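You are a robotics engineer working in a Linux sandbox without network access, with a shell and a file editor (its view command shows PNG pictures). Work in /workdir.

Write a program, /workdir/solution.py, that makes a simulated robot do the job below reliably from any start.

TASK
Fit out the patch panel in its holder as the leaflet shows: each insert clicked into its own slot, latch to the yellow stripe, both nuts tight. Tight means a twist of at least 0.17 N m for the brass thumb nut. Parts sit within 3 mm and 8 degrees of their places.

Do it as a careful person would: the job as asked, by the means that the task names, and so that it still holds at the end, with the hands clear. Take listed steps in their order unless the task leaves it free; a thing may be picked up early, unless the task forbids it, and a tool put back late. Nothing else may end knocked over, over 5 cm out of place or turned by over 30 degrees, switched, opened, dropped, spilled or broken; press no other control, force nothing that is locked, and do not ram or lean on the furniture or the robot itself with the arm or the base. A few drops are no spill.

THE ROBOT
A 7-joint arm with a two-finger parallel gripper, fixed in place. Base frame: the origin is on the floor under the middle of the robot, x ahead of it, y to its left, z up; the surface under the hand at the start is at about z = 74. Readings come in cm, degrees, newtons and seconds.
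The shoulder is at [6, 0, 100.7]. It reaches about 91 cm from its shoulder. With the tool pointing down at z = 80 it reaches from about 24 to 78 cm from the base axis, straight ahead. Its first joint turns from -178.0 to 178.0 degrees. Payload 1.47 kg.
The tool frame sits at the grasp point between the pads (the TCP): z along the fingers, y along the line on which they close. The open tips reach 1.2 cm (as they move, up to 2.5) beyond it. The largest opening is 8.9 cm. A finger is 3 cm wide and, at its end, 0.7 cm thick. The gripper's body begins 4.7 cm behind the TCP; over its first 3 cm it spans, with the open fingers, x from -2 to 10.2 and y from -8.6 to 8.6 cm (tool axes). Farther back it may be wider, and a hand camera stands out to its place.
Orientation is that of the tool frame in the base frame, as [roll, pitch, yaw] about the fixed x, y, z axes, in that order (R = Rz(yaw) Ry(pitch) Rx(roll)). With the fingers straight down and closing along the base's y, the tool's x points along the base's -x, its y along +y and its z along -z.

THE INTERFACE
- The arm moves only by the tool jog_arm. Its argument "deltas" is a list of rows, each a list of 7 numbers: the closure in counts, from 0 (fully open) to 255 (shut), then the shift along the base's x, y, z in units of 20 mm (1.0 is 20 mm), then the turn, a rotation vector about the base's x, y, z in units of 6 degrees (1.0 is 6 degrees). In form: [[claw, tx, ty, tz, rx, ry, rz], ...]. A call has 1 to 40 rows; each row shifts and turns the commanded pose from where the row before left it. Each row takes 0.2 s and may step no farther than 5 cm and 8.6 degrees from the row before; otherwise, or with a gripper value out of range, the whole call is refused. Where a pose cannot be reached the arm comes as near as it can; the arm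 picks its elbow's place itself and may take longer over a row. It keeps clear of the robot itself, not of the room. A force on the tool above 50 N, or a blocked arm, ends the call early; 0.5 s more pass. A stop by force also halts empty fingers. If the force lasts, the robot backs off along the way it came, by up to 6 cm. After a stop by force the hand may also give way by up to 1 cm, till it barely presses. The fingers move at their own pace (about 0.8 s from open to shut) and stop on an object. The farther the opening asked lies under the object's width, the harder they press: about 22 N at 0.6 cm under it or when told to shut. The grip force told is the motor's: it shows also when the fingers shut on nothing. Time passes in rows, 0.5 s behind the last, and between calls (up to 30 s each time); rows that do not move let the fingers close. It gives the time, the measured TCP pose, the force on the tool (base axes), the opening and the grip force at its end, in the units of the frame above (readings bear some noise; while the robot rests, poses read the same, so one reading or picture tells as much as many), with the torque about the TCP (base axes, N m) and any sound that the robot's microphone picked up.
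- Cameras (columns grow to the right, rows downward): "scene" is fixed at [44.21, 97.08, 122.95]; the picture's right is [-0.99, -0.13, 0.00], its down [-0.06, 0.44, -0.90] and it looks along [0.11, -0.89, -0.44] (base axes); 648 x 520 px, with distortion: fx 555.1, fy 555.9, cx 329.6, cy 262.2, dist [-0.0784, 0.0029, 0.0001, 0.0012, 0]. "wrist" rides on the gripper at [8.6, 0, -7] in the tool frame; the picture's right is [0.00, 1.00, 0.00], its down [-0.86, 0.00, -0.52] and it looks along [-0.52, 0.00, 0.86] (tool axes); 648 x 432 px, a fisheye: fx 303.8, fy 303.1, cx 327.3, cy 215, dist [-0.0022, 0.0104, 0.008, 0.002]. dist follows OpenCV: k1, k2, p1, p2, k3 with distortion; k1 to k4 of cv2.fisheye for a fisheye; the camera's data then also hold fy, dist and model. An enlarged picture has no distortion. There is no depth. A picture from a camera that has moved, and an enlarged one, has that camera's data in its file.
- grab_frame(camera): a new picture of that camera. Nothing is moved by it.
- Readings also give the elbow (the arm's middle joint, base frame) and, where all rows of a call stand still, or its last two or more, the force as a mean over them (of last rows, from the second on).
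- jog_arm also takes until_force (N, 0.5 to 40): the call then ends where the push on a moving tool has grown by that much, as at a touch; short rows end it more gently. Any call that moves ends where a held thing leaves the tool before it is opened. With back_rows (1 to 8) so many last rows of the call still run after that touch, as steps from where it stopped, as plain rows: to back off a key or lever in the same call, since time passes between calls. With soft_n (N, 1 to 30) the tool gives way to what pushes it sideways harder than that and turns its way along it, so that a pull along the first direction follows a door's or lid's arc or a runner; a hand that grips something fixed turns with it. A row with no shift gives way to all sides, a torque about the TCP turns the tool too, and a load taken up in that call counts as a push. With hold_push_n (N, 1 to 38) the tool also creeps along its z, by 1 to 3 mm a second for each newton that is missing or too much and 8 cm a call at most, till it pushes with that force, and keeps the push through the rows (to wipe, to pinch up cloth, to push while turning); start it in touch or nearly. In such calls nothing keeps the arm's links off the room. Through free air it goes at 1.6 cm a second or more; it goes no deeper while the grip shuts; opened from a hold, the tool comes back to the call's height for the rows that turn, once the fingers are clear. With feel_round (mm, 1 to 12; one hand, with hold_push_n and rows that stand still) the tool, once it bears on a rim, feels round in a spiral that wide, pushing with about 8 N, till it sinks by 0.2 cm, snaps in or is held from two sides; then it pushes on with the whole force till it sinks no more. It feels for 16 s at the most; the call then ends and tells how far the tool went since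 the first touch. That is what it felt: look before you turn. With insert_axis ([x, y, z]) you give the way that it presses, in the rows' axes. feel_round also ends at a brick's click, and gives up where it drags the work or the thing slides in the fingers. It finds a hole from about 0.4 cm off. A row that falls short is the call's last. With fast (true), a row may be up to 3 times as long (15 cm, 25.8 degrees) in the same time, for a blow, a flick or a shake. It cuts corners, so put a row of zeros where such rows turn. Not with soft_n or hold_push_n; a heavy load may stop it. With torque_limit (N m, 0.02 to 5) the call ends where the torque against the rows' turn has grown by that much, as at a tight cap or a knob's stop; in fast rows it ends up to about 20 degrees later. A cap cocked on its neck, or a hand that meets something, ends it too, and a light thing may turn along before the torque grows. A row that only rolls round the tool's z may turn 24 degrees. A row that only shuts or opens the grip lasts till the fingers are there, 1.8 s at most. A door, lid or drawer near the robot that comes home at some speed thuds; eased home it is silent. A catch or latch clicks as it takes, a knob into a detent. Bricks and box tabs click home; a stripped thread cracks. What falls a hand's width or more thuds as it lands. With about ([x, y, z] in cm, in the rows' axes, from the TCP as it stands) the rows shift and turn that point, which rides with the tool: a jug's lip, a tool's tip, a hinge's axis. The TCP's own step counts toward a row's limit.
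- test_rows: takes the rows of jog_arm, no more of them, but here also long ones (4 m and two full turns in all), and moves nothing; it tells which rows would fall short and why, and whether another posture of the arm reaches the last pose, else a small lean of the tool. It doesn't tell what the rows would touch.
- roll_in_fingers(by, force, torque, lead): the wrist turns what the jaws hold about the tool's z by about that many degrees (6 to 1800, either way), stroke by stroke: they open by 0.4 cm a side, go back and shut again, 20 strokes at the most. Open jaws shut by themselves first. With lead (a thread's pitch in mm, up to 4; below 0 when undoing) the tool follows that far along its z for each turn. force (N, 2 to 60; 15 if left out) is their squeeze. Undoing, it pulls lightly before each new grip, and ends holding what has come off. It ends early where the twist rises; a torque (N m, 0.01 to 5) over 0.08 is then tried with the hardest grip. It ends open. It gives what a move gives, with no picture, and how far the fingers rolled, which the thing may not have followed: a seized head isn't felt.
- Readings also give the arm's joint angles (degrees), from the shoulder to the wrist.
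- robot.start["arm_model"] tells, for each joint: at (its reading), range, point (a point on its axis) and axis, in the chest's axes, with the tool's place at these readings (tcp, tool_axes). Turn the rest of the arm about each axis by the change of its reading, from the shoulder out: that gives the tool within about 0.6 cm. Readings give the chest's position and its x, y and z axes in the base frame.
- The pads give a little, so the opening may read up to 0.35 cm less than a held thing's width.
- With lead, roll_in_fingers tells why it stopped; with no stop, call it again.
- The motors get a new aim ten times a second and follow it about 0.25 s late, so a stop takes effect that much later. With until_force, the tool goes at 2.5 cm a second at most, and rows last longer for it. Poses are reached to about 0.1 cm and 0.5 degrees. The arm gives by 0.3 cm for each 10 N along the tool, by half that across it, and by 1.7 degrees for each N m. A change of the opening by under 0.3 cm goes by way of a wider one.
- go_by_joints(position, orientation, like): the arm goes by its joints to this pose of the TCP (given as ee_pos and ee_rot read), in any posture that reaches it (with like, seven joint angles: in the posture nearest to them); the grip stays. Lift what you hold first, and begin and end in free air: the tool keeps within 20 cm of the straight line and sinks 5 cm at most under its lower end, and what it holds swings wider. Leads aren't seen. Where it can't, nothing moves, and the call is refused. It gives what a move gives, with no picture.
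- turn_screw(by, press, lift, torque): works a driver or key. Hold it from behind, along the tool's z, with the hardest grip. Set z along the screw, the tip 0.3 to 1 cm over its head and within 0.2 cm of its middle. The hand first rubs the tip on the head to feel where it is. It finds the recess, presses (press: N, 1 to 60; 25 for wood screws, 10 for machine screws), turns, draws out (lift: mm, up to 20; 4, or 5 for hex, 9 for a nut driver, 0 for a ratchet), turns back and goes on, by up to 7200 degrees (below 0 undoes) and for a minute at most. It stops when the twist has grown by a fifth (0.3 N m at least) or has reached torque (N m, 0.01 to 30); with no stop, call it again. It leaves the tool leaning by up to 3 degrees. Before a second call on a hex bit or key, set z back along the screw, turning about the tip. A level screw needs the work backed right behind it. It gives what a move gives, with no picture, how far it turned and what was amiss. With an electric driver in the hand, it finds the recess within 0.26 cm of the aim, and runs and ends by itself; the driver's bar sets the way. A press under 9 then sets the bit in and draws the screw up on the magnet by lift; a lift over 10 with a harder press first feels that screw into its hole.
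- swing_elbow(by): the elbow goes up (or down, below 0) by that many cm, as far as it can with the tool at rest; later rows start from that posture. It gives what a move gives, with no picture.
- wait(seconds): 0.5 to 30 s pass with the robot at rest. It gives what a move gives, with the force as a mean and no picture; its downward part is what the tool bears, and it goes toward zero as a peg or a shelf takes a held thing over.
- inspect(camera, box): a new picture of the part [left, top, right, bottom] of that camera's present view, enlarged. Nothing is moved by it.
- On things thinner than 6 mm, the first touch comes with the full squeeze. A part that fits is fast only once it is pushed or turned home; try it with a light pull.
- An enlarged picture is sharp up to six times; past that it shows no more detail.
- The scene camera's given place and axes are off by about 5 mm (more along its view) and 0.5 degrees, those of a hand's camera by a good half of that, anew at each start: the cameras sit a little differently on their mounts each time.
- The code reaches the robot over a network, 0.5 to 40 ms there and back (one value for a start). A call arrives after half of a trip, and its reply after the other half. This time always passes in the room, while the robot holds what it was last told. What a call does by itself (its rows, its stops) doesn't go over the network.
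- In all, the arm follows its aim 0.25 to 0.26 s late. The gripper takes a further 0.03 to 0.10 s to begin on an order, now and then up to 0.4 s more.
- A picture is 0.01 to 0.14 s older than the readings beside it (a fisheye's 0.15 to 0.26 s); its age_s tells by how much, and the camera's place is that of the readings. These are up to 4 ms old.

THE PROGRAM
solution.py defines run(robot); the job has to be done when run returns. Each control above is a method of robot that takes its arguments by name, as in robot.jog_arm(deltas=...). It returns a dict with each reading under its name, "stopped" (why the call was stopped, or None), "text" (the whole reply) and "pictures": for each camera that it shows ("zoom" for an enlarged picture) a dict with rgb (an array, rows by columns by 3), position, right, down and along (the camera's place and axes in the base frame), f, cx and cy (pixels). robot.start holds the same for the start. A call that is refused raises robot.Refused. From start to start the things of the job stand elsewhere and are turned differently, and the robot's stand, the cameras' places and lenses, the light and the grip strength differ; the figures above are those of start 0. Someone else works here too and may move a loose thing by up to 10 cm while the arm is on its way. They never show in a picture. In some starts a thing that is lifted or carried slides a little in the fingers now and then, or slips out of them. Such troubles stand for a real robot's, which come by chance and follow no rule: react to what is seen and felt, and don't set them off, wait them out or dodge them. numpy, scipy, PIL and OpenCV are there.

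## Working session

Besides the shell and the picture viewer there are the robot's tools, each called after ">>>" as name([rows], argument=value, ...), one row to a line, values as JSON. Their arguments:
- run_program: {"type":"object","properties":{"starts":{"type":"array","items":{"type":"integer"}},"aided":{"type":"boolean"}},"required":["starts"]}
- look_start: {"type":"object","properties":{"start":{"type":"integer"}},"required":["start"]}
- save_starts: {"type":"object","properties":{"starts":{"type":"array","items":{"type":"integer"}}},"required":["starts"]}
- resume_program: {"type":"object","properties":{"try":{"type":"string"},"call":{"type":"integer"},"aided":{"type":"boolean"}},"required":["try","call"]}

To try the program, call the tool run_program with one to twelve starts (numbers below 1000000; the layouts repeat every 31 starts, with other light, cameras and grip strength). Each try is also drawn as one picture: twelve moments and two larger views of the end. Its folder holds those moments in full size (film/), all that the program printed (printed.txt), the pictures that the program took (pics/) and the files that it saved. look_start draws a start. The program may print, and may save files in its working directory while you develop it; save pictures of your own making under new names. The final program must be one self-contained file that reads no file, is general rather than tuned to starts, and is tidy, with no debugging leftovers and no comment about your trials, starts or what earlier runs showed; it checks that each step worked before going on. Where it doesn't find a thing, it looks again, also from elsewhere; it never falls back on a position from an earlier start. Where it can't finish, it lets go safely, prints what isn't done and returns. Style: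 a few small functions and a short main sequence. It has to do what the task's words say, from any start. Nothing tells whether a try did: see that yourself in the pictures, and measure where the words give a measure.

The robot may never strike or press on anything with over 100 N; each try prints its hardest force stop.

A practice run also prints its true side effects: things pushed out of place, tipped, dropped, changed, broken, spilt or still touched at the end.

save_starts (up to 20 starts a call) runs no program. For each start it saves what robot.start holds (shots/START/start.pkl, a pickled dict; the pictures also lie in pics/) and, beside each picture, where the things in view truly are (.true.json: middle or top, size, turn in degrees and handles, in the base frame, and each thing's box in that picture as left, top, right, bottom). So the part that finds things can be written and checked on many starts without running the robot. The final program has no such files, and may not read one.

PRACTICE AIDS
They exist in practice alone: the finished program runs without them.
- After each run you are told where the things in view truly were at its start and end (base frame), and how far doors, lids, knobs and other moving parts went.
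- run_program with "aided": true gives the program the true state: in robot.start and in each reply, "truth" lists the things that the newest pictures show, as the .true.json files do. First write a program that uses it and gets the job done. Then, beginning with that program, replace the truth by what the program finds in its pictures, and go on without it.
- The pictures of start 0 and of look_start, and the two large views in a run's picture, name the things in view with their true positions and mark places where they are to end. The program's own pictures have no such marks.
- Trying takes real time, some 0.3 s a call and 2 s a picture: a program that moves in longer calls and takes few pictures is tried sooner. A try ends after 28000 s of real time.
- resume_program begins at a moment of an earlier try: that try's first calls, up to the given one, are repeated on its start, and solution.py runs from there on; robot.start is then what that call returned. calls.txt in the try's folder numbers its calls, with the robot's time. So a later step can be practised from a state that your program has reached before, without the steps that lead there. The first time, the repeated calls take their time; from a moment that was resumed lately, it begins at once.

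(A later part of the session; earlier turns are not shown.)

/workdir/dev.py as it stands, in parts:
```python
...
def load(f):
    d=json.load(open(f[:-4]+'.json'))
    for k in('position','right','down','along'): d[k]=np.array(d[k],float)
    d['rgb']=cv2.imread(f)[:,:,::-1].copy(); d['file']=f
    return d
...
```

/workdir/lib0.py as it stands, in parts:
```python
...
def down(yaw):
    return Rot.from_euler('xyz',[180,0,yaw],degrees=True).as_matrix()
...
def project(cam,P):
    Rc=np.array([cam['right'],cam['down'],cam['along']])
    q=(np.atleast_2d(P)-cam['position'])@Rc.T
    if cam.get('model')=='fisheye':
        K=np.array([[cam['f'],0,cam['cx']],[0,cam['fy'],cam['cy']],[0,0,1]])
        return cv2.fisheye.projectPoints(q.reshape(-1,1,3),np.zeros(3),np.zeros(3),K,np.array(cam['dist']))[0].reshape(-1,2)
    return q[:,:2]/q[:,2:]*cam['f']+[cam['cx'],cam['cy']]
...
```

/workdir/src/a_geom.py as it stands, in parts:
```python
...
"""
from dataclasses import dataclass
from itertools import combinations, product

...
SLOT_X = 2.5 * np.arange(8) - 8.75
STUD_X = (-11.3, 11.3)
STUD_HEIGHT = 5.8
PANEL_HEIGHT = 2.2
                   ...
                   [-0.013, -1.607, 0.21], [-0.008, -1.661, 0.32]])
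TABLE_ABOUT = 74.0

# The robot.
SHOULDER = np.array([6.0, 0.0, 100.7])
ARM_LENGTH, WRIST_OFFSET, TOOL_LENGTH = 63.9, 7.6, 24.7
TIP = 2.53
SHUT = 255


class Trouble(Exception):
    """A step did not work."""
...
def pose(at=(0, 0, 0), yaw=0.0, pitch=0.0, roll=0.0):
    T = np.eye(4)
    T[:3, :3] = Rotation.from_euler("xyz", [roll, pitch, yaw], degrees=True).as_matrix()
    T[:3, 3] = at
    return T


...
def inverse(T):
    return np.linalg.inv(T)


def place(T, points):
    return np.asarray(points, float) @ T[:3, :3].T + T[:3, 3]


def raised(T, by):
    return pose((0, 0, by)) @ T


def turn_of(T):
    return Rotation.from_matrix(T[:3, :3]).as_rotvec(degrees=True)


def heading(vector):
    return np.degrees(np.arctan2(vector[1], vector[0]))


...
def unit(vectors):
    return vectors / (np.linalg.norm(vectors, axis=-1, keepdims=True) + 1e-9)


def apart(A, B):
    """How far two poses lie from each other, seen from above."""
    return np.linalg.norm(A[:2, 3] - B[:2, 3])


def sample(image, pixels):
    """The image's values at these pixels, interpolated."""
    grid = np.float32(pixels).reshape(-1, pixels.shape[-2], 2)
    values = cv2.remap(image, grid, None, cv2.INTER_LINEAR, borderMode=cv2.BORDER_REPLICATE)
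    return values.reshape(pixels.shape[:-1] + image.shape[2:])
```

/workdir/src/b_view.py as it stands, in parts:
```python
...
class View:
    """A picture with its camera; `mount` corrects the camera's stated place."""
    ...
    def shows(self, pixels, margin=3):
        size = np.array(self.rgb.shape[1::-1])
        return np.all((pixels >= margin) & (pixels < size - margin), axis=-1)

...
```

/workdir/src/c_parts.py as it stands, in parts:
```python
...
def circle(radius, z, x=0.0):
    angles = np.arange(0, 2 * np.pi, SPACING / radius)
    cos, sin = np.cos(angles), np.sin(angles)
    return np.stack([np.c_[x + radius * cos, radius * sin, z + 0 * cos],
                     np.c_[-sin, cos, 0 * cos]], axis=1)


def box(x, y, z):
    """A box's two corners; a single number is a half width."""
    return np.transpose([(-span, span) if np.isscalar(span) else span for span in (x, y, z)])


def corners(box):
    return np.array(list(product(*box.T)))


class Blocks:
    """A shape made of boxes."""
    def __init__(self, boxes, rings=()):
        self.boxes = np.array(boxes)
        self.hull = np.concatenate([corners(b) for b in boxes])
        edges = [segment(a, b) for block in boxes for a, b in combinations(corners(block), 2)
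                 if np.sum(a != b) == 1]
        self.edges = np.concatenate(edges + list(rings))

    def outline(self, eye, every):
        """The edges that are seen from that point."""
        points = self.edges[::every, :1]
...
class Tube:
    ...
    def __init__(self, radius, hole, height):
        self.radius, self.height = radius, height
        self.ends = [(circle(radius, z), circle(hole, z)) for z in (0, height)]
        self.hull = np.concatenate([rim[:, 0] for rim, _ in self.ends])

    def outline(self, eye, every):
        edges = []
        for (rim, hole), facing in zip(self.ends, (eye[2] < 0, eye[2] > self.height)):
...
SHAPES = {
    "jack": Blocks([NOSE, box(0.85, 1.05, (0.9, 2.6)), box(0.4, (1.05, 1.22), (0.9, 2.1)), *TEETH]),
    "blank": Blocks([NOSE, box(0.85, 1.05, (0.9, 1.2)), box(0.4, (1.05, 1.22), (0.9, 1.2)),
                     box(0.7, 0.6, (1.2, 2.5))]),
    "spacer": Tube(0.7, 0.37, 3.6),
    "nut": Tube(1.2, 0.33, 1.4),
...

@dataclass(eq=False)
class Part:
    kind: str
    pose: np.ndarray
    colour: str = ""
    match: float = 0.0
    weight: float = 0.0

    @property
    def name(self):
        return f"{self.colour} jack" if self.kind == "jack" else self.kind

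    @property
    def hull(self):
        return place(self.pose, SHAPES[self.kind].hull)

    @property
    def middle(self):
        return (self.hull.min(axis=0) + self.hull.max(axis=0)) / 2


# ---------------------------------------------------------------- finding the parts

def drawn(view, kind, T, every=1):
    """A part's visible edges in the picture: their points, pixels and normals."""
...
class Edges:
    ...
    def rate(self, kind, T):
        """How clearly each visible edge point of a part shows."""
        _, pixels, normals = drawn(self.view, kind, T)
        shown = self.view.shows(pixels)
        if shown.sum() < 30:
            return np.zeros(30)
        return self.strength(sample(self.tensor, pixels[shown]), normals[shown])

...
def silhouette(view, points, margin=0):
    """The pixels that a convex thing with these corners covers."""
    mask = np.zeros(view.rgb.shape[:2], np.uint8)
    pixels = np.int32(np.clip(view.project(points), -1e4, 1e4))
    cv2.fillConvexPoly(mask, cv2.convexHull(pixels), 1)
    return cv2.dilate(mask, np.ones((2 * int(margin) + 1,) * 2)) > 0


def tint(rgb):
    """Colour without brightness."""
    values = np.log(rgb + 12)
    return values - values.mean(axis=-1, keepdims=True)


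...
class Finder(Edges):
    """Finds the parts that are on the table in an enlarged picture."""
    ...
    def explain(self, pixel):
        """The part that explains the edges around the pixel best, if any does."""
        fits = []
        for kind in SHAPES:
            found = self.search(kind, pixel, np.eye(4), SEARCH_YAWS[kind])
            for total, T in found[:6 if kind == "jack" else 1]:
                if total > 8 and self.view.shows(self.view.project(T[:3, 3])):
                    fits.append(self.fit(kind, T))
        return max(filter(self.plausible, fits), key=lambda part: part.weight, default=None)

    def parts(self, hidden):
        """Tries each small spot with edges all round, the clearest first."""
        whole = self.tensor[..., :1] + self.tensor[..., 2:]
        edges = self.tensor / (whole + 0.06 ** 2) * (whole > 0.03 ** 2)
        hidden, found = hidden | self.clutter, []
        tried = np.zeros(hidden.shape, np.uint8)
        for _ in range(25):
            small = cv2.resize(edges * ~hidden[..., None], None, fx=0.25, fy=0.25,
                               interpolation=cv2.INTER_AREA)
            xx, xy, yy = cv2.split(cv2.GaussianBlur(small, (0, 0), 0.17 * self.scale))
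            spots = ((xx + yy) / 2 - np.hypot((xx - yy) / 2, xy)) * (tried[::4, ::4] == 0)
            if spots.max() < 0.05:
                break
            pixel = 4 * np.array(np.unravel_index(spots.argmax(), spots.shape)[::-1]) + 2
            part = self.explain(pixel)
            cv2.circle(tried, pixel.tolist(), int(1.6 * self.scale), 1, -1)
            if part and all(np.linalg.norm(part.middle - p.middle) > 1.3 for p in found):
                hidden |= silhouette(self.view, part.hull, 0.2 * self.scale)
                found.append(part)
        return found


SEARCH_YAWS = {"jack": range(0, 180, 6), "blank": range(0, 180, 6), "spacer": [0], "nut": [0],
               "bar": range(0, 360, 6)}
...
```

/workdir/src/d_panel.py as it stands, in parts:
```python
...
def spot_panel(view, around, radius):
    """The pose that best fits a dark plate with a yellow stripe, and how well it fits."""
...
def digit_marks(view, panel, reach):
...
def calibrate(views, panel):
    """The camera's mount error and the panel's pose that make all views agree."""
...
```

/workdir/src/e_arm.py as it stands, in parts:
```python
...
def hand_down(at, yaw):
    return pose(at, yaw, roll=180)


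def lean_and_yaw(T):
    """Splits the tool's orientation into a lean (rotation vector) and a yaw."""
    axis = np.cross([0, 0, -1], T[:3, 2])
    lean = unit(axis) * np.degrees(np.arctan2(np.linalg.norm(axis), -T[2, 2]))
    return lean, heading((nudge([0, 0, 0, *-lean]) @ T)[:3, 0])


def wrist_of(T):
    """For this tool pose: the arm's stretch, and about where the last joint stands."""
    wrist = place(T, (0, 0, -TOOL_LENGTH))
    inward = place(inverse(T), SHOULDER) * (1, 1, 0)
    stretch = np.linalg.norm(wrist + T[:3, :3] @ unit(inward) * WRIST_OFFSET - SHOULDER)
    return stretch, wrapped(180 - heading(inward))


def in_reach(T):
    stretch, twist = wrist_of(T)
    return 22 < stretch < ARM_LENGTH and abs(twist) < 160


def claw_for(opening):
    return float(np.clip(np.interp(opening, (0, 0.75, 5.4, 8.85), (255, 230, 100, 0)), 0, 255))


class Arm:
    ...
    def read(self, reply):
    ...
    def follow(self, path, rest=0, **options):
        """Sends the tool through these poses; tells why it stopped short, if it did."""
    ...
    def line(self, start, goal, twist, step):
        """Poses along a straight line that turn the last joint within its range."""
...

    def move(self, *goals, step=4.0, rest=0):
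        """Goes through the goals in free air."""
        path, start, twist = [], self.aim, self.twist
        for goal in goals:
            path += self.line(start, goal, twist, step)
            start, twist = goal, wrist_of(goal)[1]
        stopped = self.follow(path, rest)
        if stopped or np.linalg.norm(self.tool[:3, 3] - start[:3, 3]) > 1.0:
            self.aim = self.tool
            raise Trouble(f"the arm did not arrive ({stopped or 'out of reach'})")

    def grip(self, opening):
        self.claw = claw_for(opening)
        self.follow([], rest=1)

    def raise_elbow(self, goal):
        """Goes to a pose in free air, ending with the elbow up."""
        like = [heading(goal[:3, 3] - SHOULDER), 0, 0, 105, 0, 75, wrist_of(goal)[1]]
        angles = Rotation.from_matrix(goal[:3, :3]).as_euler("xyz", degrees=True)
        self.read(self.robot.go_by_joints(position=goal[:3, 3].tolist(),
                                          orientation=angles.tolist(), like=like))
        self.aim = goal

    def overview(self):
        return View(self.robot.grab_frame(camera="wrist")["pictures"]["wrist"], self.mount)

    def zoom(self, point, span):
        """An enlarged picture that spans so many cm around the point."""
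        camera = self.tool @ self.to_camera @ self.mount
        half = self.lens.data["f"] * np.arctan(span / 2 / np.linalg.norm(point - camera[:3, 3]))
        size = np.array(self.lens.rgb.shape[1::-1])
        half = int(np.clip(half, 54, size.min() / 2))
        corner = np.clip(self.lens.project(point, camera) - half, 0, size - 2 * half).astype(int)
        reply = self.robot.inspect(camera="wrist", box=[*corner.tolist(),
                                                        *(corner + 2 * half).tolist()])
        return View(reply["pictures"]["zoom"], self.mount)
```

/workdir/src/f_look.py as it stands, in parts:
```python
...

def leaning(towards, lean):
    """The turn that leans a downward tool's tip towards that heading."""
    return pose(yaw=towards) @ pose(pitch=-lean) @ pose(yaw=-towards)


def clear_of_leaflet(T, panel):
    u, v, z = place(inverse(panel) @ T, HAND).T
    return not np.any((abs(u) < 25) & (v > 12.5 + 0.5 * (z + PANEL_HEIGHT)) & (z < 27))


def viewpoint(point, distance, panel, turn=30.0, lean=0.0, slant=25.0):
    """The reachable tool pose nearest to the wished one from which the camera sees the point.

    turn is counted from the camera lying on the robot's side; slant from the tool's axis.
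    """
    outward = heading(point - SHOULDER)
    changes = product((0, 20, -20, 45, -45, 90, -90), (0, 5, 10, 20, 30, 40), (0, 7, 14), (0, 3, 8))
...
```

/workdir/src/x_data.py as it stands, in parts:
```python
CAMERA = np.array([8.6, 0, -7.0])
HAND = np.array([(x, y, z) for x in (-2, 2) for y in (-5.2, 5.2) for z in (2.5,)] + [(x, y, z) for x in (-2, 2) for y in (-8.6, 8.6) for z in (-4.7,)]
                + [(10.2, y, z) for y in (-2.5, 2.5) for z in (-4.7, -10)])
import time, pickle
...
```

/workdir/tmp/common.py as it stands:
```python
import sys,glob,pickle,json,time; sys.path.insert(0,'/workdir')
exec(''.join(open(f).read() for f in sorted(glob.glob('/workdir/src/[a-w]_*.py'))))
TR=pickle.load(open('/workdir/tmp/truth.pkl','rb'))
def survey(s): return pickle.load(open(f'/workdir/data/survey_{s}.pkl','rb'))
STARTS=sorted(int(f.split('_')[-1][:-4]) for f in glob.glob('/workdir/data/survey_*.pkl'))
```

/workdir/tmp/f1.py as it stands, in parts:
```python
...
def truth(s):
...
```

View /workdir/start0/pics/000_scene.png

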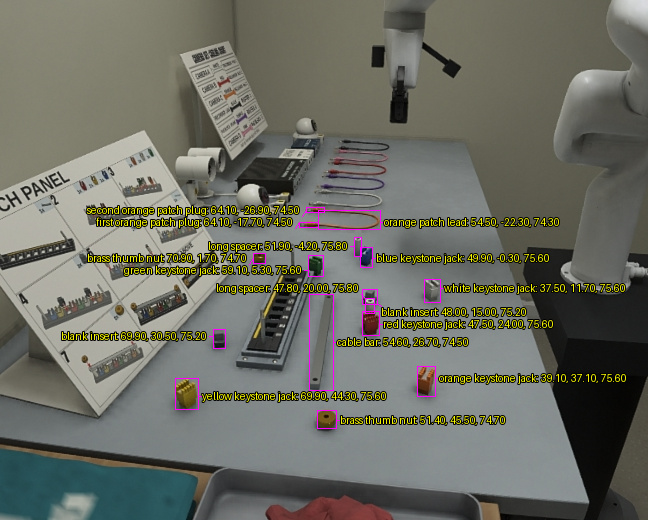

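View /workdir/start0/pics/000_wrist.png

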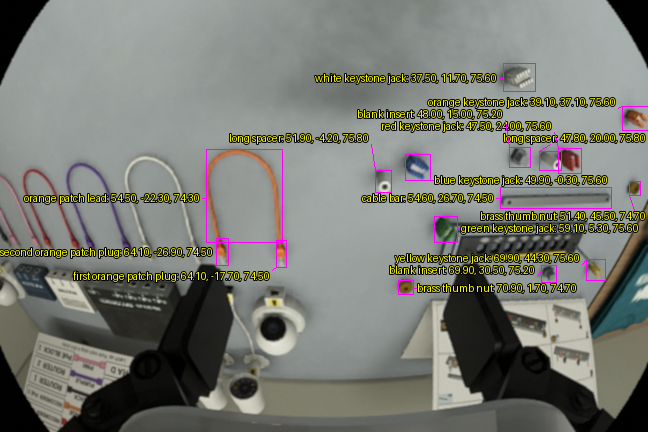

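```bash
cd /workdir && python - <<'E'
import re
p='src/a_geom.py'; s=open(p).read()
s=s.replace("from dataclasses import dataclass\n","from dataclasses import dataclass, replace\nfrom functools import lru_cache\n")
s=s.replace("TIP = 2.53\nSHUT = 255\n","CAMERA = np.array([8.6, 0, -7.0])\nTIP = 2.53\n")
s=s.replace("TABLE_ABOUT = 74.0\n","""TABLE_ABOUT = 74.0

# The leaflet: each part in its turn, and where it sits on the panel (x, z).
INSERTS = (("red jack", 4), ("yellow jack", 2), ("blue jack", 1), ("orange jack", 8),
           ("white jack", 6), ("green jack", 5), ("blank", 3), ("blank", 7))
STEPS = ([(name, SLOT_X[slot - 1], -0.9) for name, slot in INSERTS]
         + [("spacer", x, 0.0) for x in STUD_X] + [("bar", STUD_X[0], 3.6)]
         + [("nut", x, 4.6) for x in STUD_X])
""")
open(p,'w').write(s)

p='src/c_parts.py'; s=open(p).read()
s=s.replace("""        self.edges = np.concatenate(edges + list(rings))

""","""        self.edges = np.concatenate(edges + list(rings))
        self.dots = self.edges[::4, 0]

""")
s=s.replace("""        self.hull = np.concatenate([rim[:, 0] for rim, _ in self.ends])
""","""        self.hull = np.concatenate([rim[:, 0] for rim, _ in self.ends])
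        self.boxes = np.array([box(radius, radius, (0, height))])
        self.dots = np.concatenate([circle(radius, z)[::4, 0] for z in np.linspace(0, height, 5)])
""")
s=s.replace("""

@dataclass(eq=False)""","""PANEL = Blocks([box(14.55, 3.45, (-PANEL_HEIGHT, -1.25)), box(13.35, 2.85, (-1.25, -0.55)),
                box(12.7, 2.2, (-0.55, 0)),
                *(box((x - 0.3, x + 0.3), 0.3, (0, STUD_HEIGHT)) for x in STUD_X)])


@lru_cache
def hand_shape(opening):
    \"\"\"The hand in the tool's frame: its body, its camera, a box, and then the fingers.\"\"\"
    tip = np.interp(opening, (2.3, 3.7, 5.4, 8.9), (TIP, 2.46, 2.23, 1.24))
    boxes = [box(2.6, 5.2, (-15, -4.2)), box((2.6, 10.8), 1.5, (-10.5, -6.2)),
             box((-5.7, -2.6), 2.5, (-12, -8))]
    for x, thick, low, high in ((1.5, 0.7, 0, 4.2), (0.85, 1.45, 0.95, 4.2),
                                (1.5, 3, 4.2, 6.5), (1.5, 5, 5.8, 9)):
        y = np.array([0, thick]) + opening / 2
        boxes += [box(x, side, (tip - high, tip - low)) for side in (y, -y[::-1])]
    return Blocks(boxes)


def gap(shape, T, points):
    \"\"\"The least distance from a shape at that pose to any of the points.\"\"\"
    local = place(inverse(T), points)[:, None]
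    outside = np.maximum(shape.boxes[:, 0] - local, local - shape.boxes[:, 1]).clip(0)
    return np.sqrt(np.sum(outside ** 2, axis=-1).min(initial=99))


@dataclass(eq=False)""")
s=s.replace("""    @property
    def hull(self):
        return place(self.pose, SHAPES[self.kind].hull)
""","""    @property
    def shape(self):
        return SHAPES[self.kind]

    @property
    def hull(self):
        return place(self.pose, self.shape.hull)
""")
s=s.replace("""        return (self.hull.min(axis=0) + self.hull.max(axis=0)) / 2

""","""        return (self.hull.min(axis=0) + self.hull.max(axis=0)) / 2

    def moved(self, T):
        return replace(self, pose=T @ self.pose)

""")
open(p,'w').write(s)

p='src/e_arm.py'; s=open(p).read()
s=s.replace("""def claw_for(opening):""","""def leaning(towards, lean):
    \"\"\"The turn that leans a downward tool's tip towards that heading.\"\"\"
    return pose(yaw=towards) @ pose(pitch=-lean) @ pose(yaw=-towards)


def within_reach(T, pivot=(0, 0, TIP)):
    \"\"\"T, leant outward about a point of the tool by as little as the arm's length needs.\"\"\"
    point = place(T, pivot)
    for lean in np.arange(0, 30, 0.25):
        leant = pose(point) @ leaning(heading(point - SHOULDER), lean) @ pose(-point) @ T
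        if wrist_of(leant)[0] < ARM_LENGTH + 0.3:
            break
    return leant


def claw_for(opening):""")
s=s.replace("""    def grip(self, opening):""","""    def shift(self, goal, step=1.0, **options):
        \"\"\"Moves by what the measured pose lacks to the goal, which makes up for the joints' lag.\"\"\"
        target = goal @ inverse(self.tool) @ self.aim
        return self.follow(self.line(self.aim, target, self.twist, step), rest=1, **options)

    def settle(self, goal, force=6):
        \"\"\"Goes exactly to a pose nearby; tells whether it got there without a touch.\"\"\"
        for _ in range(4):
            if self.shift(goal, until_force=force):
                return False
            if apart(goal, self.tool) < 0.035 and abs(goal[2, 3] - self.tool[2, 3]) < 0.07:
                break
        return True

    def grip(self, opening):""")
s=s.replace("""        return View(reply["pictures"]["zoom"], self.mount)
""","""        self.read(reply)
        view = View(reply["pictures"]["zoom"], self.mount)
        view.tool, view.opening = self.tool, round(self.width, 1)
        return view
""")
s=s.replace("""        self.read(reply)
        view = View""","""        view = View""")
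open(p,'w').write(s)
E
git init -q 2>/dev/null; cat > .gitignore <<'E'
runs
shots
data
tmp/*.pkl
tmp/*.png
pics
start0
E
rm src/f_look.py
cat > src/f_cell.py <<'E'
# ---------------------------------------------------------------- what is on the table

GRID = np.arange(-60, 60, 0.5)
NEAR_TILES = ((-21, 0), (-21, -20), (0, -20), (0, 0), (21, 0), (21, -20))
FAR_TILES = ((-27, 14), (27, 12), (40, -10), (20, -36), (-10, -36), (-36, -12))


class Cell:
    """The panel, the parts and the free room, as last seen."""

    def __init__(self, arm, panel):
        self.arm, self.panel = arm, panel
        self.loose, self.fitted = [], []
        self.held = None
        self.table_tint = None
        u, v = np.meshgrid(GRID, GRID)
        self.bare = np.zeros(u.shape, bool)
        self.in_front = (v < 7) | (v < 11.5) & (abs(u) < 28)
        self.map_room()

    @property
    def table(self):
        return self.panel[2, 3] - PANEL_HEIGHT

    def map_room(self):
        """For each place, how deep it lies in room that was not seen to be empty."""
        free = cv2.morphologyEx(np.uint8(self.bare | self.in_front), cv2.MORPH_CLOSE, np.ones((5, 5)))
        free = cv2.morphologyEx(free, cv2.MORPH_OPEN, np.ones((5, 5)))
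        inside, outside = (cv2.distanceTransform(side, cv2.DIST_L2, 5) for side in (1 - free, free))
        self.depths = (inside - outside) / 2

    def crowding(self, T, opening):
        """How far the hand may reach into the leaflet, which leans back, or other things."""
        u, v, z = place(inverse(self.panel) @ T, hand_shape(opening).dots[::3]).T
        height = z + PANEL_HEIGHT
        depths = sample(self.depths, (np.c_[u, v - 0.45 * height] - GRID[0]) * 2)
        return np.max(depths[height < 28] + 1.0, initial=0)

    def obstacles(self, but=None):
        parts = [part for part in self.loose + self.fitted if part is not but]
        return np.concatenate([place(self.panel, PANEL.dots)]
                              + [place(part.pose, part.shape.dots) for part in parts])

    def viewpoint(self, point, distance, turn=30.0, lean=0.0, slant=25.0):
        """The free tool pose nearest to the wished one from which the camera sees the point.

        turn is counted from the camera lying on the robot's side; slant from the tool's axis.
        """
        outward, opening = heading(point - SHOULDER), round(self.arm.width, 1)
        changes = product((0, 20, -20, 45, -45, 90, -90), (0, 5, 10, 20, 30, 40, -15, -30),
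                          (0, 7, 14, -10, -20), (0, 3, 8))
        for change in sorted(changes, key=lambda change: np.abs(change) @ (0.3, 1, 0.7, 2)):
            yaw, tilt, angle, length = np.add((outward + 180 + turn, lean, slant, distance), change)
            T = leaning(outward, tilt) @ hand_down((0, 0, 0), yaw)
            T[:3, 3] = point - place(T, CAMERA + place(pose(pitch=-min(angle, 38)), (0, 0, length)))
            lowest = place(T, hand_shape(opening).hull)[:, 2].min() - self.panel[2, 3]
            if in_reach(T) and lowest > STUD_HEIGHT + 1.2 and not self.crowding(T, opening):
                return T
        raise Trouble("no place to look from")

    def route(self, goal, height):
        """Waypoints up to that height over the table, across in front of the leaflet, and down."""
        hull = hand_shape(round(self.arm.width, 1)).hull
        hull = np.r_[hull, self.held.hull] if self.held else hull
        ends = []
        for T in (self.arm.aim, goal):
            T = raised(T, max(self.table + height - place(T, hull)[:, 2].min(), 0))
            behind = max(place(inverse(self.panel), T[:3, 3])[1] - 1, 0)
            ends.append([within_reach(T), within_reach(pose(-behind * self.panel[:3, 1]) @ T)])
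        return ends[0] + ends[1][::-1] + [goal]

    def travel(self, goal):
        """Goes to a pose in free air, no higher than the things on the way need."""
        route = self.route(goal, 5.6)
        tall = self.obstacles()
        tall = tall[tall[:, 2] > self.table + 4.7]
        hand, held = hand_shape(round(self.arm.width, 1)), self.held
        for T in self.arm.path(route[:-1], step=1.5):
            if gap(hand, T, tall) < 1.0 or held and gap(held.shape, T @ held.pose, tall) < 1.0:
                route = self.route(goal, PANEL_HEIGHT + STUD_HEIGHT + 1.6)
                break
        self.arm.move(*route, rest=4)

    def picture(self, point, span, distance=38, **wishes):
        self.travel(self.viewpoint(point, distance, **wishes))
        return self.arm.zoom(point, span)

    def hidden(self, view):
        """The pixels that the fingers, the panel and the parts on either cover."""
        things = [place(view.tool, corners(b)) for b in hand_shape(view.opening).boxes[3:]]
        things += [place(self.panel, corners(b)) for b in PANEL.boxes]
        things += [part.hull for part in self.fitted]
        things += [place(view.tool, self.held.hull)] if self.held else []
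        return np.any([silhouette(view, points, 3) for points in things], axis=0)

    def update(self, view):
        """Takes over what a picture shows of the loose parts and the bare table."""
        finder, hidden = Finder(view, self.table, self.table_tint), self.hidden(view)
        expected = [part for part in self.loose if finder.could_see(part, hidden)]
        found = finder.parts(hidden, expected)
        self.loose = found + [old for old in self.loose if old not in expected
                              and all(np.linalg.norm(old.middle - new.middle) > 1.3 for new in found)]
        bare = finder.bare & ~hidden
        for part in found:
            bare |= silhouette(view, part.hull, 0.2 * finder.scale)
        pixels = view.project(place(self.panel, np.stack(
            np.broadcast_arrays(*np.meshgrid(GRID, GRID), -PANEL_HEIGHT), axis=-1)))
        self.bare |= view.shows(pixels) & (sample(np.float32(bare), pixels) > 0.5)
        self.map_room()
        return found

    def tile(self, u, v, turn=-30):
        return self.picture(place(self.panel, (u, v, -PANEL_HEIGHT)), 33, turn=turn, slant=20)

    def survey(self):
        views = [self.tile(u, v) for u, v in NEAR_TILES]
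        self.table_tint = np.median([tint(view.rgb[::8, ::8]) for view in views], axis=(0, 1, 2))
        for view in views:
            self.update(view)

    def find(self, name):
        """The loose parts of that name; if none is known, the table is searched again."""
        here = place(inverse(self.panel), self.arm.tool[:3, 3])[:2]
        tiles = sorted(NEAR_TILES + FAR_TILES, key=lambda tile: np.linalg.norm(tile - here))
        looks = [(*here, -30), (*here, 90)] + [(*tile, turn) for turn in (30, -110) for tile in tiles]
        while not any(part.name == name for part in self.loose):
            if not looks:
                raise Trouble(f"no {name} is to be seen")
            with suppress(Trouble):
                self.update(self.tile(*looks.pop(0)))
        return [part for part in self.loose if part.name == name]


def spot_from_above(arm):
    """Looks round from high posts until the panel's digits are seen."""
    def face(bearing):
        at = SHOULDER + place(pose(yaw=bearing), (46, 0, 4))
        arm.raise_elbow(pose(at) @ leaning(bearing, 15) @ hand_down((0, 0, 0), bearing + 210))
        arm.follow([], rest=4)

    def spot(view):
        ahead = SHOULDER + 55 * unit((arm.tool[:3, 3] - SHOULDER) * (1, 1, 0))
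        return spot_panel(view, (*ahead[:2], TABLE_ABOUT + PANEL_HEIGHT), 55)[0][:3, 3]

    start = heading(arm.tool[:3, 3] - SHOULDER)
    guess = spot(arm.lens)
    for turn in (0, 35, -35, 70, -70, 105, -105, None):
        face(heading(guess - SHOULDER))
        for _ in range(2):
            view = arm.zoom(guess, 42)
            panel, _ = spot_panel(view, guess, 22)
            guess = panel[:3, 3]
            if len(digit_marks(view, panel, 0.7)) >= 10:
                return panel
        if turn is not None:
            face(start + turn)
            guess = spot(arm.overview())
    raise Trouble("the panel is not to be seen")


def locate_panel(arm):
    """Finds the panel and calibrates the hand camera on views of it from all sides."""
    cell, views = Cell(arm, spot_from_above(arm)), []
    for u, span, distance, turn, lean, slant in (
            (0, 30, 34, 30, 0, 25), (-5, 14, 19, 40, 0, 30), (-5, 14, 22, 100, 25, 25),
            (0, 24, 24, 180, 25, 30), (5, 14, 22, -100, 25, 25), (5, 14, 19, -80, 0, 30),
            (0, 24, 30, -30, 0, 20)):
        point = place(cell.panel, (u, 0, 0))
        views.append(cell.picture(point, span, distance, turn=turn, lean=lean, slant=slant))
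    arm.mount, cell.panel = calibrate(views, cell.panel)
    return cell


E
python - <<'E'
p='/workdir/src/a_geom.py'; s=open(p).read()
s=s.replace("from dataclasses import","from contextlib import suppress\nfrom dataclasses import")
open(p,'w').write(s)
p='/workdir/src/e_arm.py'; s=open(p).read()
a=s.index("    def move(self"); b=s.index("    def shift(self")
s=s[:a]+'''    def path(self, goals, step=4.0):
        poses, start, twist = [], self.aim, self.twist
        for goal in goals:
            if not np.allclose(start, goal, atol=1e-4):
                poses += self.line(start, goal, twist, step)
                start, twist = goal, wrist_of(goal)[1]
        return poses

    def move(self, *goals, rest=0):
        """Goes through the goals in free air."""
        stopped = self.follow(self.path(goals), rest)
        if stopped or np.linalg.norm(self.tool[:3, 3] - self.aim[:3, 3]) > 1.0:
            self.aim = self.tool
            raise Trouble(f"the arm did not arrive ({stopped or 'out of reach'})")

'''+s[b:]
open(p,'w').write(s)
p='/workdir/src/c_parts.py'; s=open(p).read()
a=s.index("    def parts(self, hidden):"); b=s.index("SEARCH_YAWS = {")
s=s[:a]+'''    def could_see(self, part, hidden):
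        """Whether a part, or the bar's end, would lie in plain view."""
        dots = part.shape.dots
        pixels = self.view.project(place(part.pose, dots[dots[:, 0] < 2]))
        return self.view.shows(pixels).all() and sample(np.float32(hidden), pixels).mean() < 0.3

    def clearest_spot(self, hidden, tried):
        """The small spot that has most edges all round, if there is one."""
        whole = self.tensor[..., :1] + self.tensor[..., 2:]
        edges = self.tensor / (whole + 0.06 ** 2) * (whole > 0.03 ** 2) * ~hidden[..., None]
        small = cv2.resize(edges, None, fx=0.25, fy=0.25, interpolation=cv2.INTER_AREA)
        xx, xy, yy = cv2.split(cv2.GaussianBlur(small, (0, 0), 0.17 * self.scale))
        spots = ((xx + yy) / 2 - np.hypot((xx - yy) / 2, xy)) * (tried[::4, ::4] == 0)
        row, column = np.unravel_index(spots.argmax(), spots.shape)
        return 4 * np.array([column, row]) + 2 if spots.max() > 0.05 else None

    def parts(self, hidden, expected):
        """Tries the places where parts are expected, then each spot that stands out."""
        hints = [self.view.project(part.pose[:3, 3] + (0, 0, 0.6) if part.kind == "bar" else part.middle)
                 for part in expected]
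        hidden, found = hidden | self.clutter, []
        tried = np.zeros(hidden.shape, np.uint8)
        for _ in range(25):
            pixel = hints.pop() if hints else self.clearest_spot(hidden, tried)
            if pixel is None:
                break
            part = self.explain(pixel)
            cv2.circle(tried, np.int32(pixel).tolist(), int(self.scale), 1, -1)
            if part and all(np.linalg.norm(part.middle - p.middle) > 1.3 for p in found):
                hidden |= silhouette(self.view, part.hull, 0.2 * self.scale)
                found.append(part)
        return found


'''+s[b:]
s=s.replace("""        return max(filter(self.plausible, fits), key=lambda part: part.weight, default=None)
""","""        best = max(filter(self.plausible, fits), key=lambda part: part.weight, default=None)
        return self.latch_side(best) if best and best.kind in ("jack", "blank") else best

    def latch_side(self, part):
        \"\"\"The insert, turned so that its latch lies where the edges show it.\"\"\"
        turned = part.pose @ pose(yaw=180)
        lead = part.weight - np.sum(self.rate(part.kind, turned) - 0.3)
        return replace(part, pose=part.pose if lead > 0 else turned, sureness=abs(lead))
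""")
s=s.replace("""    weight: float = 0.0
""","""    weight: float = 0.0
    sureness: float = 0.0
""")
open(p,'w').write(s)
E
cat > src/g_pick.py <<'E'
# ---------------------------------------------------------------- picking up and setting down

# For fitting a part: the fingertips' height on it, and the span of its y between the pads.
GRIPS = {"jack": (1.4, -1.05, 1.22), "blank": (1.35, -0.6, 0.6), "spacer": (2.0, -0.7, 0.7),
         "nut": (0.22, -1.2, 1.2), "bar": (0.22, -0.7, 0.7)}
ROUND = ("spacer", "nut")
SPARE = 0.9


@dataclass
class Grasp:
    pose: np.ndarray
    width: float

    @property
    def opening(self):
        return round(self.width + SPARE, 1)


def fitting_grasps(part):
    """The upright grasps with which a part can go straight to its seat."""
    height, low, high = GRIPS[part.kind]
    if part.kind == "bar":
        ways = [(8.8, 180), (13.8, 0)]
    else:
        ways = [(0, yaw) for yaw in range(0, 360, 15 if part.kind in ROUND else 180)]
    return [Grasp(part.pose @ hand_down((x, (low + high) / 2, height + TIP), yaw), high - low)
            for x, yaw in ways]


def moving_grasps(part):
    """Deep grasps, leaning too, that serve to take a part elsewhere."""
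    grasps = []
    step = 15 if part.kind in ROUND else 180 if part.kind == "bar" else 90
    shifts = (0, -4, 4) if part.kind == "bar" else (0,)
    for yaw, lean, shift in product(range(0, 360, step), range(-20, 61, 10), shifts):
        frame = pose(part.middle, heading(part.pose[:3, 0]) + yaw)
        local, sin = place(inverse(frame), part.hull), np.sin(np.radians(lean))
        low, high = local.min(axis=0), local.max(axis=0)
        at = (shift, (low[1] + high[1]) / 2, low[2] + 0.3 + 1.5 * abs(sin) * (1 - abs(sin)))
        T = frame @ pose(at, pitch=-lean) @ hand_down((1.5 * sin, 0, TIP), 0)
        grasps.append(Grasp(T, high[1] - low[1]))
    return grasps


def hover_for(cell, grasp):
    return raised(grasp.pose, cell.table + 4.3 - place(grasp.pose, hand_shape(grasp.opening).hull)[:, 2].min())


def grasp_cost(cell, grasp, obstacles):
    """Under 10 for a grasp with room all round, infinite for one that cannot be made."""
    T, hand = grasp.pose, hand_shape(grasp.opening)
    if not (in_reach(T) and in_reach(hover_for(cell, grasp))):
        return np.inf
    room = gap(hand, T, obstacles)
    if room < 0.2 or place(T, hand.boxes[:3].reshape(-1, 3))[:, 2].min() < cell.table + 2:
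        return np.inf
    lean, twist = np.linalg.norm(lean_and_yaw(T)[0]), wrist_of(T)[1]
    turn = abs(twist - wrist_of(cell.arm.tool)[1])
    return (20 * cell.crowding(T, grasp.opening) + 4 * max(1.2 - room, 0) + lean / 20
            + max(abs(twist) - 130, 0) / 15 + turn / 150)


def best_grasp(cell, part, grasps):
    """The cost and the best of these grasps."""
    obstacles = cell.obstacles(but=part)
    obstacles = obstacles[np.linalg.norm(obstacles - part.middle, axis=1) < 20]
    return min(((grasp_cost(cell, grasp, obstacles), grasp) for grasp in grasps),
               key=lambda option: option[0])


def look_closely(cell, part, grasp):
    """Hovers over a part and sees it anew; gives None if it is no longer there."""
    cell.arm.grip(grasp.opening)
    cell.travel(hover_for(cell, grasp))
    if part.kind == "bar":
        view = cell.arm.zoom(place(cell.arm.tool, (5, 0, 6)), 24)
    else:
        view = cell.arm.zoom(part.middle, 10)
    return min((new for new in cell.update(view) if new.name == part.name),
               key=lambda new: np.linalg.norm(new.middle - part.middle), default=None)


def close_on(cell, part, grasp):
    """Goes down round a part, shuts the fingers and checks what they hold."""
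    arm = cell.arm
    arm.shift(hover_for(cell, grasp))
    if not arm.settle(grasp.pose, force=5):
        raise Trouble(f"the fingers touched something beside the {part.name}")
    arm.grip(0)
    cell.loose.remove(part)
    if not -0.4 < arm.width - grasp.width < 0.15:
        arm.grip(max(grasp.opening, arm.width + 0.5))
        raise Trouble(f"the fingers did not close on the {part.name}")
    held = part.moved(inverse(grasp.pose))
    held.pose[:3, 3] += place(inverse(arm.tool), grasp.pose[:3, 3]) * (1, 0, 1)
    if part.kind in ROUND:
        held.pose[:3, 1] = (0, -1, 0)
        held.pose[:3, 0] = np.cross(held.pose[:3, 1], held.pose[:3, 2])
    cell.held = held


def let_go(cell, spare=SPARE):
    """Opens the fingers; gives the part where it was left."""
    part, cell.held = cell.held.moved(cell.arm.tool), None
    cell.arm.aim = cell.arm.tool
    cell.arm.grip(cell.arm.width + spare)
    return part


def set_down(cell):
    """Stands the held part on a free spot in front of the panel."""
    arm, held, obstacles = cell.arm, cell.held, cell.obstacles()
    options = []
    for u, v, yaw in product(range(-24, 25, 3), range(-24, -5, 3), range(0, 360, 90)):
        T = cell.panel @ pose((u, v, -PANEL_HEIGHT), yaw)
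        room = gap(held.shape, T, obstacles)
        if room > 2.2 and 35 < apart(T, pose(SHOULDER)) < 67:
            options.append((apart(T, arm.tool) / 10 - min(room, 4), Grasp(T @ inverse(held.pose), arm.width)))
    options = sorted(options, key=lambda option: option[0])[:80]
    cost, grasp = min(((way + grasp_cost(cell, grasp, obstacles), grasp) for way, grasp in options),
                      key=lambda option: option[0], default=(np.inf, None))
    if cost == np.inf:
        raise Trouble(f"there is no room to set down the {held.name}")
    cell.travel(hover_for(cell, grasp))
    if arm.shift(raised(grasp.pose, 0.8), until_force=5) and arm.tool[2, 3] > grasp.pose[2, 3] + 1.5:
        raise Trouble(f"something is in the way of the {held.name}")
    arm.shift(raised(grasp.pose, -0.4), step=0.15, until_force=3)
    cell.loose.append(let_go(cell))
    arm.move(within_reach(raised(arm.tool, 4)))


def plan(cell, part):
    """The cost of taking a part, the grasp, and whether the part can be fitted with it."""
    cost, grasp = best_grasp(cell, part, fitting_grasps(part))
    if cost > 8:
        other_cost, other = best_grasp(cell, part, moving_grasps(part))
        if other_cost + 8 < cost:
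            return other_cost + 8, other, False
    return cost, grasp, True


def fetch(cell, name):
    """Takes up a part of that name; one that is hard to get at is first moved."""
    for _ in range(10):
        part = min(cell.find(name), key=lambda part: plan(cell, part)[0] - 10 * part.match)
        cost, grasp, direct = plan(cell, part)
        if cost == np.inf:
            raise Trouble(f"the {name} cannot be reached")
        seen = look_closely(cell, part, grasp)
        if not seen:
            cell.loose = [other for other in cell.loose if other is not part]
            continue
        cost, grasp, direct = plan(cell, seen)
        change = inverse(hover_for(cell, grasp)) @ cell.arm.tool
        if cost < np.inf and np.linalg.norm(change[:3, 3]) < 1.0 and np.linalg.norm(turn_of(change)) < 20:
            close_on(cell, seen, grasp)
            if direct:
                return
            set_down(cell)
    raise Trouble(f"the {name} could not be taken up")


E
cat > tmp/p1.py <<'E'
exec(open('tmp/f1.py').read().split("if __name__")[0])
class FakeArm:
    width=3.0
    tool=aim=hand_down((50,0,90),90)
def cell_for(s):
    t=[t for t in TR[s%31] if t['name']=='patch panel'][0]
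    c=Cell(FakeArm(),pose((*t['centre'][:2],76.2),t['yaw']))
    T=truth(s); bars=[p for p in T if p.kind=='bar']; c.loose=[p for p in T if p is not bars[0]]
    return c
if __name__=='__main__':
  for s in range(31):
    c=cell_for(s); out=[]; t0=time.time()
    if s in STARTS:
        d=survey(s); t0t=np.median([tint(np.float32(p['rgb'][::8,::8])) for p in d['tiles']],axis=(0,1,2))
        for p in d['tiles']:
            v=View(p,d['mount']); F=Finder(v,74,t0t); bare=F.bare.copy()
            for part in c.loose: 
                if v.shows(v.project(part.middle)): bare|=silhouette(v,part.hull,.2*F.scale)
            px=v.project(place(c.panel,np.stack(np.broadcast_arrays(*np.meshgrid(GRID,GRID),-2.2),axis=-1)))
            c.bare|=v.shows(px)&(sample(np.float32(bare),px)>.5)
        c.map_room()
    for p in c.loose:
        cost,g,direct=plan(c,p)
        if not direct or cost>6: out.append('%s(%s r%.0f) %s%.0f L%.0f'%(p.name.split()[0],place(inverse(c.panel),p.middle)[:2].round().astype(int),apart(p.pose,pose(SHOULDER)),'D' if direct else '',cost,np.linalg.norm(lean_and_yaw(g.pose)[0])))
    print(s,'*' if s in STARTS else '',round(time.time()-t0,1),'; '.join(out))
E
python tmp/p1.py
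```

```text
Traceback (most recent call last):
  File "/workdir/tmp/p1.py", line 12, in <module>
    c=cell_for(s); out=[]; t0=time.time()
  File "/workdir/tmp/p1.py", line 6, in cell_for
    t=[t for t in TR[s%31] if t['name']=='patch panel'][0]
      ~~~~~~~~~~~~~~~~~~~~~~~~~~~~~~~~~~~~~~~~~~~~~~~~~^^^
IndexError: list index out of range
```

```bash
cd /workdir && python - <<'E'
s=open('tmp/p1.py').read()
s=s.replace("""    t=[t for t in TR[s%31] if t['name']=='patch panel'][0]
    c=Cell(FakeArm(),pose((*t['centre'][:2],76.2),t['yaw']))
""","""    import re
    l=open('tmp/panels.txt').read().splitlines()[s%31]; n=[float(x) for x in re.findall(r'-?\\d+\\.?\\d*',l)]
    P=survey(s)['panel'] if s in STARTS else pose((n[3],n[4],76.2),n[5])
    c=Cell(FakeArm(),P)
""").replace("bars=[p for p in T if p.kind=='bar'];","bars=[p for p in T if p.kind=='bar']+[None];")
open('tmp/p1.py','w').write(s)
E
python tmp/p1.py
```

```text
0  0.5 yellow([-22   8] r78) 10 L30; blank([-9  8] r71) 10 L20; nut([20  9] r65) D7 L0
1 * 3.2 blue([-11   8] r78) 11 L40; blank([-3  7] r75) 9 L20; red([-26   4] r80) 10 L30; white([3 8] r75) 9 L10; nut([17  9] r76) 9 L20
2 * 2.8 blank([-26  13] r83) 10 L40
3  0.6 spacer([-13   6] r72) 10 L20; blank([30 11] r75) 98 L60; white([4 4] r66) Dinf L0
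4 * 2.7 spacer([-15   7] r79) 11 L20; blue([-5  5] r73) Dinf L0; yellow([1 8] r74) 9 L10; red([-19  -3] r73) 9 L10
5  0.3 yellow([-6  8] r73) 10 L20
6 * 3.1 yellow([-27   2] r71) 9 L10; green([31 -8] r74) 9 L10; blank([-20  10] r77) 9 L20; orange([-3 -5] r63) 14 L50; nut([19  0] r75) 9 L10
7  0.5 bar([-31 -12] r70) 9 L20; green([25  7] r64) 20 L30
8 * 2.9 blue([-6 10] r72) 9 L10; green([ 8 10] r72) 9 L10
9  1.2 green([12 -5] r51) 14 L40; white([-13   5] r68) Dinf L0; orange([-29   7] r77) 37 L60; nut([-24  14] r81) 105 L50; nut([3 9] r67) 11 L40
10  0.4 blue([33  5] r65) 11 L50; yellow([-11   8] r67) 10 L20; blank([34  9] r69) 117 L40
11  0.6 blank([33  4] r66) 9 L20; green([ 6 10] r72) 12 L40; nut([-22   1] r75) 9 L10
12 * 2.9 yellow([-15   9] r80) 10 L30; red([-22   5] r79) 10 L20; orange([-3  7] r72) 9 L10
13 * 2.5 blank([-24   3] r71) 8 L0; orange([-28  16] r85) 61 L50
14  0.5 nut([-18   4] r75) 9 L10
15  0.9 spacer([29 12] r69) 94 L50; orange([ 0 -5] r54) Dinf L0; nut([-19  10] r74) 11 L40
16  0.7 blue([28  1] r65) 8 L0; yellow([-15  -6] r61) 10 L0; blank([-10   7] r72) 10 L20
17 * 2.7 blue([30 18] r75) 10 L20; blank([-19   6] r77) 9 L20
18  0.7 spacer([-22   6] r79) 10 L20; white([4 8] r71) 9 L20; nut([-9  7] r74) 9 L10
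19  0.8 blank([0 7] r66) 11 L0; green([-6  8] r69) 9 L20; nut([-21   4] r73) 9 L10
20  0.6 yellow([-16   1] r70) Dinf L0; blank([8 9] r70) 10 L20; red([-21   7] r78) 10 L20; orange([19  8] r69) 10 L20
21  0.7 red([-16   2] r72) Dinf L0; green([23 14] r70) 108 L60; orange([-21   0] r74) 9 L10; nut([-15   7] r76) 9 L20; nut([23 19] r75) 198 L50
22  0.5 spacer([-24  11] r76) 18 L60
23 * 2.7 red([-11   9] r73) 9 L10; green([22 -3] r54) 9 L0
24  0.6 blue([20 13] r69) 102 L50; red([-28   3] r76) 10 L20; orange([14 10] r66) 44 L20; nut([-20   6] r74) 9 L10
25 * 3.0 spacer([-24   6] r83) 10 L30; red([-24  -7] r72) 9 L10; green([3 8] r76) 9 L20; white([18  8] r74) 9 L10; orange([-27  10] r87) Dinf L0
26 * 2.6 red([-11   9] r72) 11 L20
27 * 2.5 blue([30 17] r74) 44 L50; blank([-20   2] r77) 10 L20
28  0.3 blank([34  4] r70) 9 L20
29 * 2.4 blank([30 11] r75) 9 L10; blank([-28   7] r78) 10 L20
30  0.3 red([-25   2] r75) 9 L10; blank([-17   8] r76) 10 L20
```

```bash
cd /workdir && python - <<'E'
import json,glob
for s in (0,31,62,93,1,32,2,33):
    for f in glob.glob(f'shots/{s}/pics/*scene*.true.json'):
        d=json.load(open(f)); d=d if isinstance(d,list) else d.get('things',d)
        print(s,[(t['name'],t['centre'],t['yaw']) for t in d if 'red key' in t['name'] or 'cable bar' in t['name']])
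exec(open('tmp/common.py').read())
print([(t['name'],t['centre'],t['yaw']) for t in TR[25] if 'orange' in t['name']])
E
ls shots/25/pics
```

```text
0 [('cable bar', [54.6, 26.7, 74.5], -87.0), ('red keystone jack', [47.5, 24.0, 75.6], -62.0)]
31 [('cable bar', [54.6, 26.7, 74.5], -87.0), ('red keystone jack', [47.5, 24.0, 75.6], -62.0)]
62 [('cable bar', [54.6, 26.7, 74.5], -87.0), ('red keystone jack', [47.5, 24.0, 75.6], -62.0)]
93 [('cable bar', [54.6, 26.7, 74.5], -87.0), ('red keystone jack', [47.5, 24.0, 75.6], -62.0)]
1 [('cable bar', [53.7, 15.7, 74.5], 9.0), ('red keystone jack', [76.9, 37.1, 75.6], 110.0)]
32 [('cable bar', [53.7, 15.7, 74.5], 9.0), ('red keystone jack', [76.9, 37.1, 75.6], 110.0)]
2 [('cable bar', [59.6, 10.1, 74.5], 100.0), ('red keystone jack', [59.1, -14.2, 75.6], -110.0)]
33 [('cable bar', [59.6, 10.1, 74.5], 100.0), ('red keystone jack', [59.1, -14.2, 75.6], -110.0)]
000_scene.json
000_scene.png
000_scene.true.json
000_wrist.json
000_wrist.png
000_wrist.true.jsonTraceback (most recent call last):
  File "<stdin>", line 7, in <module>
KeyError: 'yaw'
```

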